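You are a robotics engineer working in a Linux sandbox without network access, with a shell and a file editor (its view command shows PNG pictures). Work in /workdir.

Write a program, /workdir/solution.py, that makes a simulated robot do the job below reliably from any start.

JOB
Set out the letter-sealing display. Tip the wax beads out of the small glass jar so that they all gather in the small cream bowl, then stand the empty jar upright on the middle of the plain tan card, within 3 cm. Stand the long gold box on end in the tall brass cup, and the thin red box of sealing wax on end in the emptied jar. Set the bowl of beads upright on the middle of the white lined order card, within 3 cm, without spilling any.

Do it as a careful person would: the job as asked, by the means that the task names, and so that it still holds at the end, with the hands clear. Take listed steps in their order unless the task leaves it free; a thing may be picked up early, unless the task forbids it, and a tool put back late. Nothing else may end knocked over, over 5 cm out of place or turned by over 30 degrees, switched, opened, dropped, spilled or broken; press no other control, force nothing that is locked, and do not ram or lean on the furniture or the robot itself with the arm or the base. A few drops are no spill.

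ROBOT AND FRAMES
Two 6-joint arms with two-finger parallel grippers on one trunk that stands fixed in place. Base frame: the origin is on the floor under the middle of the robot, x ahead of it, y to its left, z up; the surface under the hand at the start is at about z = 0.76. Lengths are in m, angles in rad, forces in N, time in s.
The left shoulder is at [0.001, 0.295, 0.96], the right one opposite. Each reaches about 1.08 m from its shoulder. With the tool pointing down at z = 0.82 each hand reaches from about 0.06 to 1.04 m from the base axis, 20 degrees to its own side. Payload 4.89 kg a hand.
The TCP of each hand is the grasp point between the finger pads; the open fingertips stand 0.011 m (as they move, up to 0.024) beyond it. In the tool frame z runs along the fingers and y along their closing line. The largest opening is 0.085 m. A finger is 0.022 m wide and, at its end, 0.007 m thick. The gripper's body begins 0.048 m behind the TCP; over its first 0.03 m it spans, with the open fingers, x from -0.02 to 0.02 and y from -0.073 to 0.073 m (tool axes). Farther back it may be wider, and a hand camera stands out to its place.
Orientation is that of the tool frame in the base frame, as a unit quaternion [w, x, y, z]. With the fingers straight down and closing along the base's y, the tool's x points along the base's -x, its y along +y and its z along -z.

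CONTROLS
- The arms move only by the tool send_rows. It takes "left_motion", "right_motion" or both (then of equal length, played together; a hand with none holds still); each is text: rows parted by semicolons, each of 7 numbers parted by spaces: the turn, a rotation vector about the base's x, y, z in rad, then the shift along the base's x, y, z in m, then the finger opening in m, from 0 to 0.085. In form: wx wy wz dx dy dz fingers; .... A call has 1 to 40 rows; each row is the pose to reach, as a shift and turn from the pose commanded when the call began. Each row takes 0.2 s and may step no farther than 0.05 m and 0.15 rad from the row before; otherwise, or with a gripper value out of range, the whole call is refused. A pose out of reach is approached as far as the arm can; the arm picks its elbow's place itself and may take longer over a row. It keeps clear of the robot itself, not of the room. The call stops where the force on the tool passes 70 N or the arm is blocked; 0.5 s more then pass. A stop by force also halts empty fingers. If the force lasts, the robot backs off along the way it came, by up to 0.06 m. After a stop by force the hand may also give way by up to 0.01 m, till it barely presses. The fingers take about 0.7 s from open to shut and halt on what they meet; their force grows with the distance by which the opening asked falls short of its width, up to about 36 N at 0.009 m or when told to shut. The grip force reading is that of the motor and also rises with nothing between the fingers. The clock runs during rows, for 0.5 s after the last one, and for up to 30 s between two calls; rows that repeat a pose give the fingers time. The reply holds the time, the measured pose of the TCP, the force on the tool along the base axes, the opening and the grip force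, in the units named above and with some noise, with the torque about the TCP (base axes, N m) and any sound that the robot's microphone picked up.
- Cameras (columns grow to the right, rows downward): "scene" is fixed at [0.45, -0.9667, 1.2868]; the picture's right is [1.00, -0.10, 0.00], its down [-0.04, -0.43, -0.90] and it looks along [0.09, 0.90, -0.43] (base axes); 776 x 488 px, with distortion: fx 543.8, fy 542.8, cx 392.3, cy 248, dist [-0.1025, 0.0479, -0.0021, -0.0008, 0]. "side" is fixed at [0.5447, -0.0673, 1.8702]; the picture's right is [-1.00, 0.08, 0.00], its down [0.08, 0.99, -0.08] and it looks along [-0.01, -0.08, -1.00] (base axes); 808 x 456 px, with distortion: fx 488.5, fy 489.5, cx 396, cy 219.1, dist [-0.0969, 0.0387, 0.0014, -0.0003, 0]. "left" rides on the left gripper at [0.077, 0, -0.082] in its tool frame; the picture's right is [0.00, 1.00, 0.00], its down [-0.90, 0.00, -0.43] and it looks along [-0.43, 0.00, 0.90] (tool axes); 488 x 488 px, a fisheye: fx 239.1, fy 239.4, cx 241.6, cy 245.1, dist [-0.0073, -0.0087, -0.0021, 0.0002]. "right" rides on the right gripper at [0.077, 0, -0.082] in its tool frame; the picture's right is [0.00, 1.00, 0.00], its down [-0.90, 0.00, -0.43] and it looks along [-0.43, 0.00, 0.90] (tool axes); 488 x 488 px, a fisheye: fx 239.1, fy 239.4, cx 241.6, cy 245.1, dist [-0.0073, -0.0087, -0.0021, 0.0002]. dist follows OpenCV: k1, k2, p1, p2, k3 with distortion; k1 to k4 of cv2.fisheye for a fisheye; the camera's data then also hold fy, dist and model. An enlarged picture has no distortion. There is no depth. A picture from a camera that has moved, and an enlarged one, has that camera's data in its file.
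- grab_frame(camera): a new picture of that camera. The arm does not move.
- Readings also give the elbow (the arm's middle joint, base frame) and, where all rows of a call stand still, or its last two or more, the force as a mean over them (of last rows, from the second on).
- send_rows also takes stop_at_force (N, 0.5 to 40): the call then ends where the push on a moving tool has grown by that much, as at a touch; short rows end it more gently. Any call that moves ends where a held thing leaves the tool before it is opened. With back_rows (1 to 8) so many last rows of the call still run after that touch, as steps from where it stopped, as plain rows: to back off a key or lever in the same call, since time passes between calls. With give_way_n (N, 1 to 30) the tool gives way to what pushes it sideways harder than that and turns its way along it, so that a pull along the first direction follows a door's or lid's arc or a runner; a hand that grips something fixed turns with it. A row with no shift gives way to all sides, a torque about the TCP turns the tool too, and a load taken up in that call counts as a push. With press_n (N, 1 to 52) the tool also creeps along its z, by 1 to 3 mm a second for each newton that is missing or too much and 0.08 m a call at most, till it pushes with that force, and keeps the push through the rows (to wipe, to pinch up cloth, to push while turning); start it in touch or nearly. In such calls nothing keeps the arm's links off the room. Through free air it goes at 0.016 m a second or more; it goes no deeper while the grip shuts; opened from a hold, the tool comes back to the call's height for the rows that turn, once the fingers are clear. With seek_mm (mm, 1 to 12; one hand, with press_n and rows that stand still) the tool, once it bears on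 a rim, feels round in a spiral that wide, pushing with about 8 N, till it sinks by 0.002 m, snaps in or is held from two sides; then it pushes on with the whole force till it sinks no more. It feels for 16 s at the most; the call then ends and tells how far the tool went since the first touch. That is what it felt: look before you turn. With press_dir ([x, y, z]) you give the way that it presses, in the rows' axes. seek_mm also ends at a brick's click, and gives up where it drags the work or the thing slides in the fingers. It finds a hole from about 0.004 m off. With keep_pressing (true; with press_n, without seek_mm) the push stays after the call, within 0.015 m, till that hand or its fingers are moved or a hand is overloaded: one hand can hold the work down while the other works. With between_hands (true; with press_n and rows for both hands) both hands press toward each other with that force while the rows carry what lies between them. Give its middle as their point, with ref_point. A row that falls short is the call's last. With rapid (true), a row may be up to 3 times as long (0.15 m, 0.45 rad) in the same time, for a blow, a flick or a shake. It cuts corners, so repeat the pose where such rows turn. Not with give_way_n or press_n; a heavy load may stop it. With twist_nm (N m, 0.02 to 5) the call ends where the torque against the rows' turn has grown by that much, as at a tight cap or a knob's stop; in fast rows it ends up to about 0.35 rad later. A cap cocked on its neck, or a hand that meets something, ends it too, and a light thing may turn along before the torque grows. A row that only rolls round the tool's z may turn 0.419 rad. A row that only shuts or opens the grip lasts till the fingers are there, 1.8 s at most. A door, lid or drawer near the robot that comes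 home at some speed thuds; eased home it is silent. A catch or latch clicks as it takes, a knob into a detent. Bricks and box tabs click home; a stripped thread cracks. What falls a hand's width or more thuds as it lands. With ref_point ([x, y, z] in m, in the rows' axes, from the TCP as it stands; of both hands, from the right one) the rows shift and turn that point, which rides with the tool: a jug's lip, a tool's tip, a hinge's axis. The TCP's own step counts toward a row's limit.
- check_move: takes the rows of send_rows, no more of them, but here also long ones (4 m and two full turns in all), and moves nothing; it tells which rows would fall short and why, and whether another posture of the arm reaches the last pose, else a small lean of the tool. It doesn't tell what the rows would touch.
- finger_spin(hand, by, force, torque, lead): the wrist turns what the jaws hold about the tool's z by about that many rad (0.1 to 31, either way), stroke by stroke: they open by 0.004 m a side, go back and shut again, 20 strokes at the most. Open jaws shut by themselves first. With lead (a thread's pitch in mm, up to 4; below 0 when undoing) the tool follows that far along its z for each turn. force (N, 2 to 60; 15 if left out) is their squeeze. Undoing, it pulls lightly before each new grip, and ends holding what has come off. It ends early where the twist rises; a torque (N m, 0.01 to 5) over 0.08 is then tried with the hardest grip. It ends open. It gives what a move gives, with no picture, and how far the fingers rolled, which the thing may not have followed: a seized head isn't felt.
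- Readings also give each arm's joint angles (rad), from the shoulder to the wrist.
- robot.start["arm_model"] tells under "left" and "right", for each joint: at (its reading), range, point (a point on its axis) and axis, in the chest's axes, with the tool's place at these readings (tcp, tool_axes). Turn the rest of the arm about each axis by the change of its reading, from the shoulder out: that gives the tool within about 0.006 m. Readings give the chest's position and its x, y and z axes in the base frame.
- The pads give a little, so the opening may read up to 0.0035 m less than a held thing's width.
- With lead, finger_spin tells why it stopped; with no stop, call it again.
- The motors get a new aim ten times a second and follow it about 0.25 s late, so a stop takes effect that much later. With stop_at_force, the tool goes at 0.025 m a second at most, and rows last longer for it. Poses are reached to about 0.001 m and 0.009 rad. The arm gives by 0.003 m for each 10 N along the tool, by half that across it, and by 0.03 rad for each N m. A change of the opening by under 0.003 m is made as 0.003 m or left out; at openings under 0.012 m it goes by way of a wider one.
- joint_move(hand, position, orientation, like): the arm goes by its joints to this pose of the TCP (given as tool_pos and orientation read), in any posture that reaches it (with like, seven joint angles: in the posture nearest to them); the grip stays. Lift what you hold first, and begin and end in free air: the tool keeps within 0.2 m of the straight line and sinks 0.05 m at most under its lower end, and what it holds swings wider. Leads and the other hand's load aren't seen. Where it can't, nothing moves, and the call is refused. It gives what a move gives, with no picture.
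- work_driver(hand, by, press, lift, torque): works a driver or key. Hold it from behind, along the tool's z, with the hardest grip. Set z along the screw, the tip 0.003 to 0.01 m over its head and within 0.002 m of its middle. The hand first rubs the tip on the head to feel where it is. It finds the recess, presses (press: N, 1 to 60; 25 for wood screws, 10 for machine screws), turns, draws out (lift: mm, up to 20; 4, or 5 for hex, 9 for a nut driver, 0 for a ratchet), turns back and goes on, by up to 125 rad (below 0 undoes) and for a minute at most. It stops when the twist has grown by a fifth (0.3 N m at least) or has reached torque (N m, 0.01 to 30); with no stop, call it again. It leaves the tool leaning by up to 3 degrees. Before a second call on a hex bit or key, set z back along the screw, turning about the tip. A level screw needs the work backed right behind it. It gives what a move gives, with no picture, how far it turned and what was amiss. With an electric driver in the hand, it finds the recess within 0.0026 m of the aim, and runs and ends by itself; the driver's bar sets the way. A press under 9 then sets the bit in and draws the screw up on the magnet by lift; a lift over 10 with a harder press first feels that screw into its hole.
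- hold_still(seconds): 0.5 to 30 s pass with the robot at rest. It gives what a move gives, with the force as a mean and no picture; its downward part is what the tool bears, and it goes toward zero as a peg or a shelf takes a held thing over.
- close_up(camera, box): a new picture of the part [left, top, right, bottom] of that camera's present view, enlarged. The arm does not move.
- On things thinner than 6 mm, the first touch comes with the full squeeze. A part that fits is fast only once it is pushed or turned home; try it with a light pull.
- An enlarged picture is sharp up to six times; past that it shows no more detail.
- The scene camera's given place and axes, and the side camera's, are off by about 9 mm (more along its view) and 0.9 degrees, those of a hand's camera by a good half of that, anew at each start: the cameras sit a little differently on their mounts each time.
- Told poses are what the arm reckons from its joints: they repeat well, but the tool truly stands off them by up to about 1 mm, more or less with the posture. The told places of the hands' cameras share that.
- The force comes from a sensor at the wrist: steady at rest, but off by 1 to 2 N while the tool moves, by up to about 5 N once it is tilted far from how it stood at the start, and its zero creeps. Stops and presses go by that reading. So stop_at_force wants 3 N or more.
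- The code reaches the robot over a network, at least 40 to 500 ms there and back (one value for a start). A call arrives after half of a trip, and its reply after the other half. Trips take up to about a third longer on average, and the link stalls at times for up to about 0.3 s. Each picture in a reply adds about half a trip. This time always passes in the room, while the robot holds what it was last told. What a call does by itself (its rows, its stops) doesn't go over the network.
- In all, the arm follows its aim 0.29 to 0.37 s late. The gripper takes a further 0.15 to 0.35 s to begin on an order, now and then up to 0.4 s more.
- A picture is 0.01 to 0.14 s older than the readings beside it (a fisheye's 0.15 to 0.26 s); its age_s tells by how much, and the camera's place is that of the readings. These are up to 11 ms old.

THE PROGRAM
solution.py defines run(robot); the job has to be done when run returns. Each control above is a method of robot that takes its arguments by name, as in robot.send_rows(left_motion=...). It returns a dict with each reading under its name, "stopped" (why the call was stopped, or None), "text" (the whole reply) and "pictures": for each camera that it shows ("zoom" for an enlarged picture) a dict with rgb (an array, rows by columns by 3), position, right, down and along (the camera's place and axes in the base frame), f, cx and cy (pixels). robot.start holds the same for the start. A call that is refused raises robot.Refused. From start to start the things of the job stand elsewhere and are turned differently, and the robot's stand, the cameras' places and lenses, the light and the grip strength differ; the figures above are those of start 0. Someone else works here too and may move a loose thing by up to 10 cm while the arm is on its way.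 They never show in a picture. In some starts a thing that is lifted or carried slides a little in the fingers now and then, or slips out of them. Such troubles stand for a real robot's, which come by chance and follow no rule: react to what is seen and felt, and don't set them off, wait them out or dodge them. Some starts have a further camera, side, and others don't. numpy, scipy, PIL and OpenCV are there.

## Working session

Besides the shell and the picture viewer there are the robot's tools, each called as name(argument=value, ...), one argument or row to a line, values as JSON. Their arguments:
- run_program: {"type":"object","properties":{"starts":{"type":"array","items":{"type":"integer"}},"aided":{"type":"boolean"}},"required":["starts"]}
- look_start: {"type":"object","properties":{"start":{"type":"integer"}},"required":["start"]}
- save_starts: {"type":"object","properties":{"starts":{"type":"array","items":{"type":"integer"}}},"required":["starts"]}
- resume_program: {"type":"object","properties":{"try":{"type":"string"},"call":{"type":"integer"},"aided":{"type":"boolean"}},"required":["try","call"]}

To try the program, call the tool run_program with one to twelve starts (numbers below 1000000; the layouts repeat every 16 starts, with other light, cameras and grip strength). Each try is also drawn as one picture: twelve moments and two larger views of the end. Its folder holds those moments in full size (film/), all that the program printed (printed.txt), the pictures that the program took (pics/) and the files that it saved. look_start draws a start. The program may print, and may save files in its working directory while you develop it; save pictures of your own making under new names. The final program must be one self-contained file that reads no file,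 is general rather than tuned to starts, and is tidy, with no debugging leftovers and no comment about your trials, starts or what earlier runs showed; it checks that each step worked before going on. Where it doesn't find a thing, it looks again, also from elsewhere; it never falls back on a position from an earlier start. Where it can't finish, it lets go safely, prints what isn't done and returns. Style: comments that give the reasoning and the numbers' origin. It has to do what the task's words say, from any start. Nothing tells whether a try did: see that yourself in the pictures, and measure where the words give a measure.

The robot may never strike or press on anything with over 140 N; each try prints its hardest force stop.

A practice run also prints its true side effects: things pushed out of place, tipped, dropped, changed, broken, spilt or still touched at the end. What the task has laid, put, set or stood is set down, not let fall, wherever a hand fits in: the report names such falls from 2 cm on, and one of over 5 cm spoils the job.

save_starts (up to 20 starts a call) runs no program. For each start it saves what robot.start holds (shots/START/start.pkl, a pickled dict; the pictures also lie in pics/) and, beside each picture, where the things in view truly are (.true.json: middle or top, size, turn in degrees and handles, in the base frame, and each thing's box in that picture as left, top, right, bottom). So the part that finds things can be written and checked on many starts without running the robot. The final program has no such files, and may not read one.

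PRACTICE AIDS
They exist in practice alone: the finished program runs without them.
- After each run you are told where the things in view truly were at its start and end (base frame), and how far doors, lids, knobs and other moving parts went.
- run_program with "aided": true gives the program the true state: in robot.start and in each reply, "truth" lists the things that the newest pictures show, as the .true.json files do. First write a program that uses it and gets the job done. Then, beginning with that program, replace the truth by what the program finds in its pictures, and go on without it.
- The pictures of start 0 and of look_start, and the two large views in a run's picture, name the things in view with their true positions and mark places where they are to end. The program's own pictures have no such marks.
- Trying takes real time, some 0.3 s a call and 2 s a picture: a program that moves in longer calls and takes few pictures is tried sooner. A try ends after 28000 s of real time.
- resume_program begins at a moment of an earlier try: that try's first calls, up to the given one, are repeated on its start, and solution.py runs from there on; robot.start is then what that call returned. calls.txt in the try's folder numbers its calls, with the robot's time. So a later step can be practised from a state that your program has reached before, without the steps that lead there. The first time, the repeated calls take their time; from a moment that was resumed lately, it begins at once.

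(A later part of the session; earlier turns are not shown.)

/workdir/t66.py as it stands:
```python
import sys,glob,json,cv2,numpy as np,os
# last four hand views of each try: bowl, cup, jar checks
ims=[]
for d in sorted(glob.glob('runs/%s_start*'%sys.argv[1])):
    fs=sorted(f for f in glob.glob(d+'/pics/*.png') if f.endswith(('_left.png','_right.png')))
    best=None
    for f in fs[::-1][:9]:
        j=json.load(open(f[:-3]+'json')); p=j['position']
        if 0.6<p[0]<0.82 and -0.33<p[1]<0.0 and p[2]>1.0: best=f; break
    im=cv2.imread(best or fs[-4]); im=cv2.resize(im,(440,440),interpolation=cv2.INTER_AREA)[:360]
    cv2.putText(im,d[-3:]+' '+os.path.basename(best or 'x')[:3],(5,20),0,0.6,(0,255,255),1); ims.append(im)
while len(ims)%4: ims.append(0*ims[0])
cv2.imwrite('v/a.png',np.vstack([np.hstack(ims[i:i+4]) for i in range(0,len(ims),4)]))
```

```bash
cd /workdir; python t66.py 036; cut -c1-170 runs/036_start249/calls.txt | sed -n '100,300p' | grep -v "send_rows" | head -120; head -5 runs/036_start249/calls.txt | cut -c1-300
```

```text
100 223.0 s grab_frame
104 236.6 s hold_still
105 236.9 s grab_frame
107 240.7 s hold_still
108 241.0 s grab_frame
116 260.9 s hold_still
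117 261.2 s grab_frame
121 278.2 s hold_still
122 278.4 s grab_frame
124 282.2 s hold_still
125 282.5 s grab_frame
128 289.5 s hold_still
129 289.8 s grab_frame
130 290.2 s close_up
132 295.8 s hold_still
133 296.1 s grab_frame
134 296.5 s close_up
135 297.1 s close_up
138 301.4 s hold_still
139 301.7 s grab_frame
140 302.1 s close_up
143 306.4 s hold_still
144 306.7 s grab_frame
145 307.1 s close_up
153 329.4 s hold_still
154 329.7 s grab_frame
157 335.1 s hold_still
158 335.3 s grab_frame
161 340.8 s hold_still
162 341.0 s grab_frame
165 345.7 s hold_still
166 346.0 s grab_frame
169 351.0 s hold_still
170 351.3 s grab_frame
173 356.6 s hold_still
174 356.9 s grab_frame
178 371.8 s hold_still
179 372.1 s grab_frame
182 377.5 s hold_still
183 377.8 s grab_frame
187 400.4 s hold_still
188 400.7 s grab_frame
190 404.4 s hold_still
191 404.7 s grab_frame
194 411.7 s hold_still
195 412.0 s grab_frame
196 412.4 s close_up
203 427.9 s hold_still
204 428.2 s grab_frame
207 432.8 s hold_still
208 433.1 s grab_frame
211 438.2 s hold_still
212 438.4 s grab_frame
215 443.8 s hold_still
216 444.0 s grab_frame
220 458.2 s hold_still
221 458.5 s grab_frame
224 463.7 s hold_still
225 464.0 s grab_frame
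228 479.6 s hold_still
229 479.9 s grab_frame
231 483.8 s hold_still
232 484.0 s grab_frame
240 504.5 s hold_still
241 504.8 s grab_frame
245 521.4 s hold_still
246 521.7 s grab_frame
248 525.5 s hold_still
249 525.7 s grab_frame
252 533.5 s hold_still
253 533.8 s grab_frame
254 534.2 s close_up
256 539.7 s hold_still
257 540.0 s grab_frame
258 540.4 s close_up
260 546.0 s hold_still
261 546.2 s grab_frame
262 546.7 s close_up
264 552.1 s hold_still
265 552.3 s grab_frame
266 552.8 s close_up
268 558.2 s hold_still
269 558.5 s grab_frame
270 558.9 s close_up
272 562.6 s hold_still
273 562.9 s grab_frame
274 563.4 s close_up
282 589.0 s hold_still
283 589.3 s grab_frame
287 606.4 s hold_still
288 606.6 s grab_frame
290 610.5 s hold_still
291 610.7 s grab_frame
294 617.8 s hold_still
295 618.1 s grab_frame
296 618.5 s close_up
298 624.0 s hold_still
299 624.3 s grab_frame
300 624.7 s close_up
1 3.6 s send_rows
2 5.5 s send_rows
3 6.8 s hold_still
4 7.1 s grab_frame
5 10.0 s send_rows
```

View /workdir/runs/036_start249/film.png

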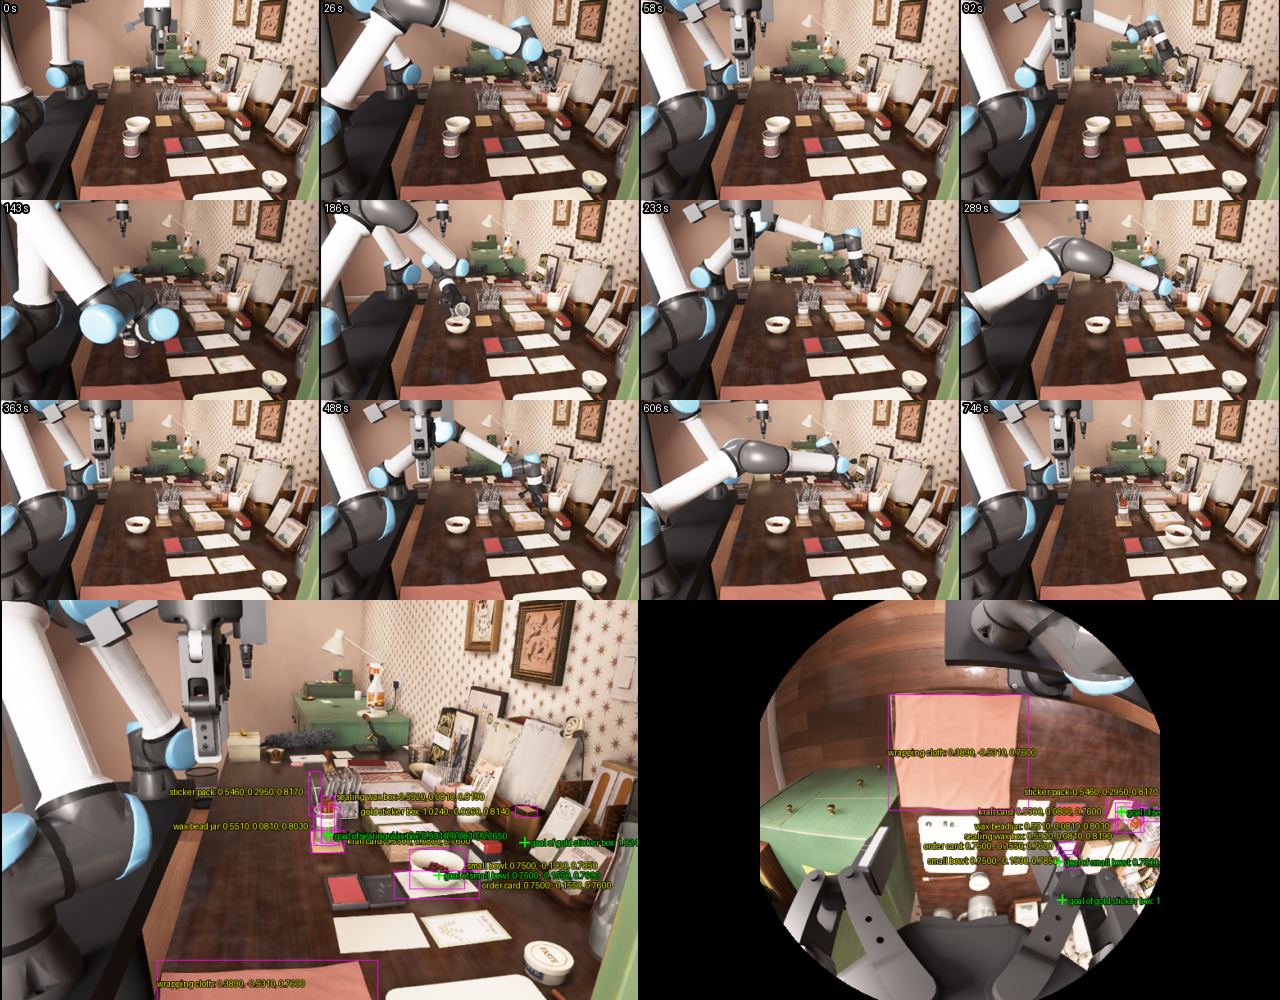

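```bash
cd /workdir && cp v/a.png v/beads036.png && ls runs/036_start249/pics | grep png | tr '\n' ' ' && python - <<'E'
import cv2,numpy as np,glob
ns=[122,125,129,130,133,134,135,139,140,144,145,154,191,195,196,204,208,253,254,258]
ims=[]
for n in ns:
    f=sorted(glob.glob('runs/036_start249/pics/%03d_*.png'%n))
    if not f: continue
    im=cv2.resize(cv2.imread(f[0]),(340,340)); cv2.putText(im,f[0].split('/')[-1],(2,14),0,.5,(0,255,255),1); ims.append(im)
while len(ims)%5: ims.append(0*ims[0])
cv2.imwrite('v/b.png',np.vstack([np.hstack(ims[i:i+5]) for i in range(0,len(ims),5)]))
E
```

```text
000_left.png 000_right.png 000_scene.png 000_side.png 005_right.png 009_right.png 012_right.png 016_right.png 020_right.png 025_right.png 029_right.png 033_right.png 036_right.png 041_left.png 045_left.png 049_left.png 053_left.png 057_left.png 062_left.png 066_left.png 070_left.png 073_left.png 079_right.png 083_right.png 088_right.png 091_right.png 095_right.png 098_right.png 106_right.png 110_right.png 113_right.png 124_right.png 130_left.png 133_left.png 144_left.png 150_right.png 153_right.png 158_right.png 159_zoom.png 162_right.png 163_zoom.png 164_zoom.png 168_right.png 169_zoom.png 174_right.png 175_zoom.png 185_right.png 189_right.png 193_right.png 198_right.png 202_right.png 206_right.png 212_left.png 216_left.png 222_right.png 225_right.png 230_right.png 231_zoom.png 239_right.png 243_right.png 248_right.png 252_right.png 257_left.png 262_left.png 266_left.png 269_left.png 279_left.png 285_right.png 288_right.png 292_right.png 293_zoom.png 296_right.png 297_zoom.png 301_right.png 302_zoom.png 305_right.png 306_zoom.png 309_right.png 310_zoom.png 313_right.png 314_zoom.png 324_right.png 330_right.png 333_right.png 337_right.png 338_zoom.png 341_right.png 342_zoom.png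 345_right.png 346_zoom.png 349_right.png 350_zoom.png 354_right.png 355_zoom.png 364_right.png 369_right.png 372_right.png 376_right.png 379_right.png 382_right.png 385_right.png 388_right.png 398_right.png 402_right.png 406_right.png 410_right.png 
```

View /workdir/v/beads036.png

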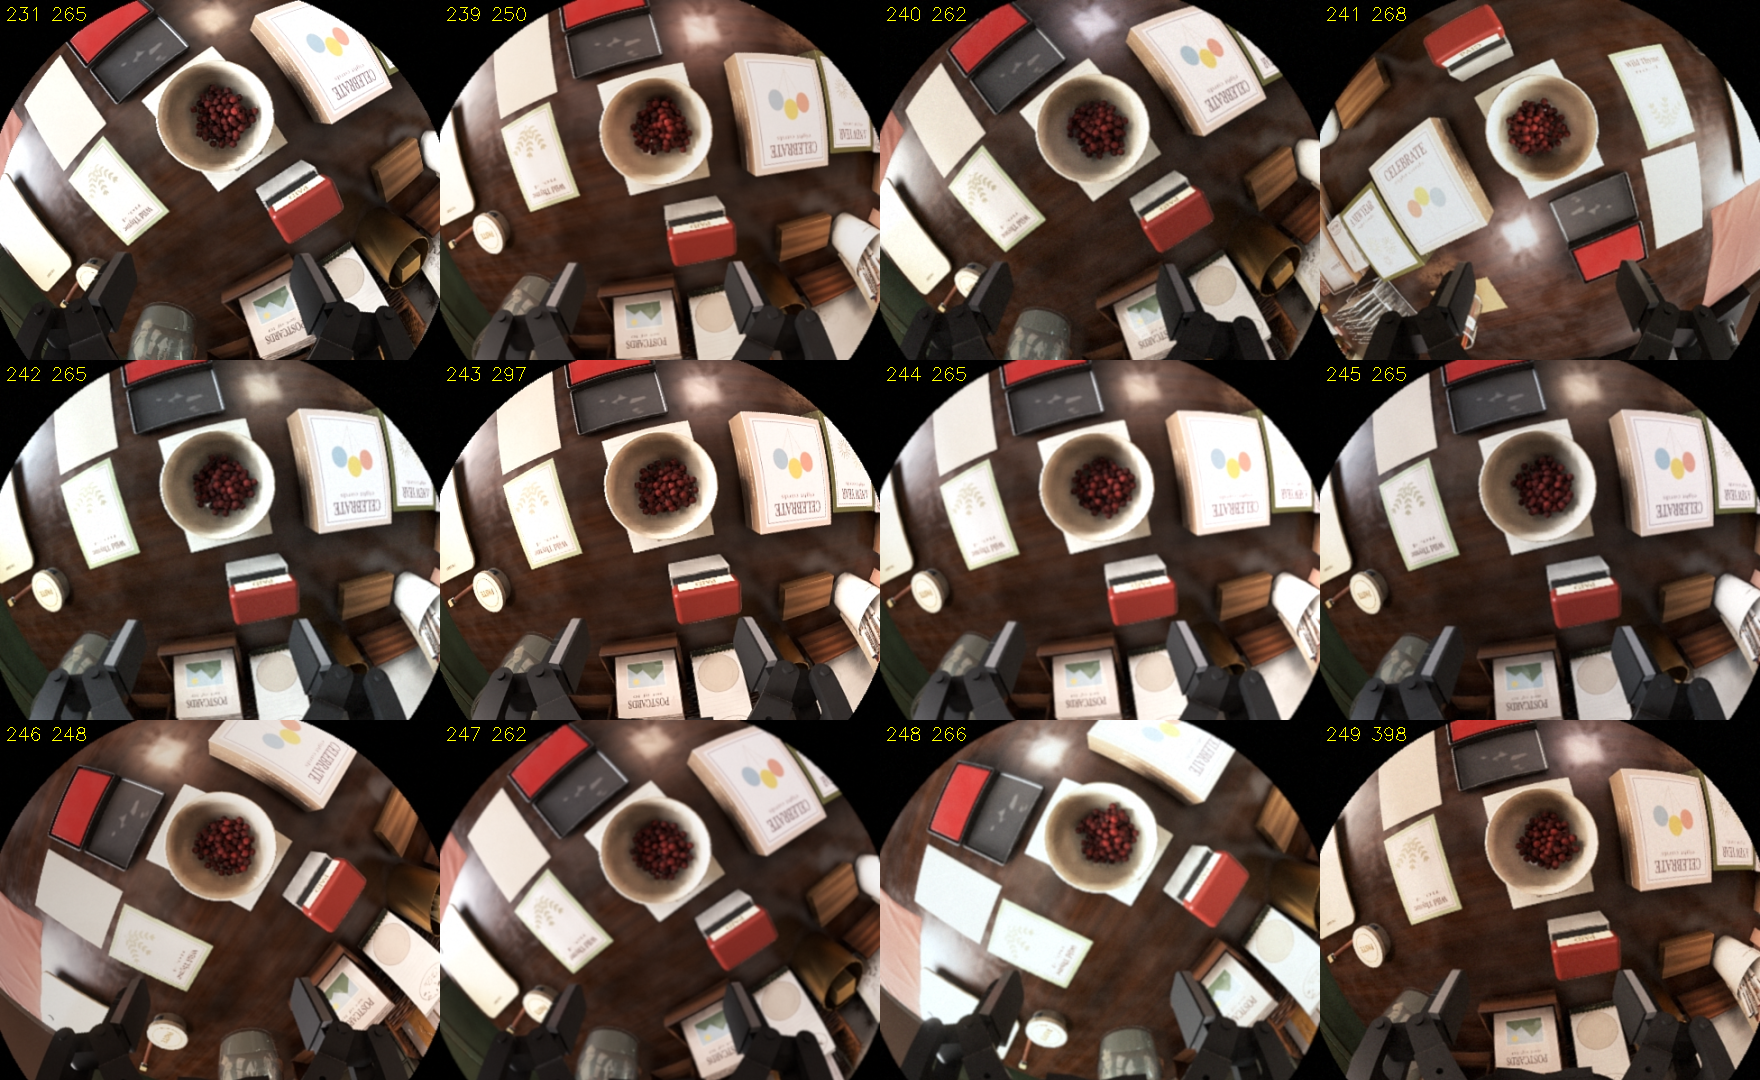

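View /workdir/v/b.png

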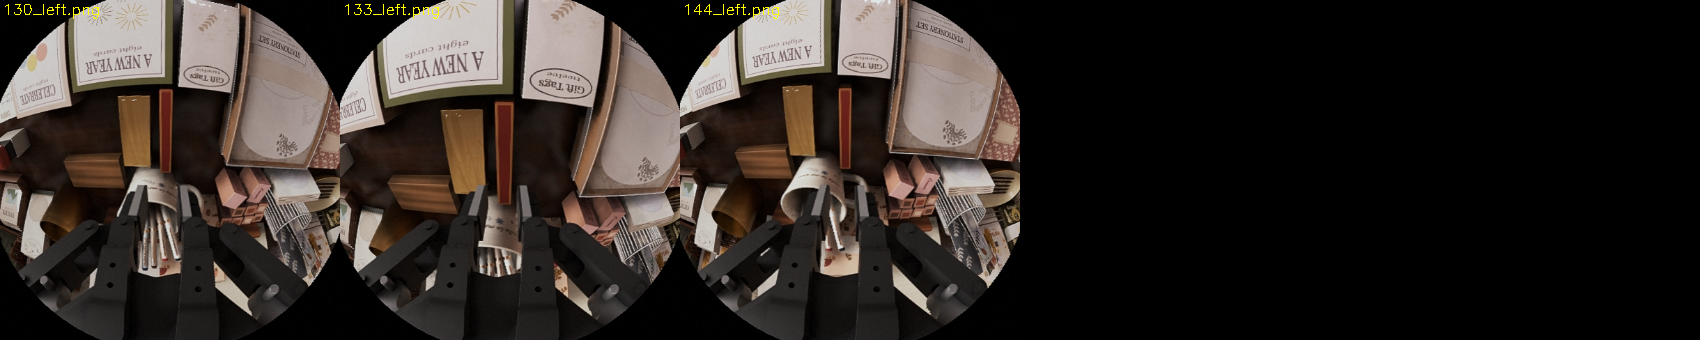

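```bash
cd /workdir && python - <<'E'
import cv2,numpy as np,glob
ns=[153,158,159,162,163,168,169,174,175,185,225,230,231,239,243,288,292,296,309,324]
ims=[]
for n in ns:
    f=sorted(glob.glob('runs/036_start249/pics/%03d_*.png'%n))
    if not f: continue
    im=cv2.resize(cv2.imread(f[0]),(340,340)); cv2.putText(im,f[0].split('/')[-1],(2,14),0,.5,(0,255,255),1); ims.append(im)
while len(ims)%5: ims.append(0*ims[0])
cv2.imwrite('v/b.png',np.vstack([np.hstack(ims[i:i+5]) for i in range(0,len(ims),5)]))
E
```

```text
(no output)
```

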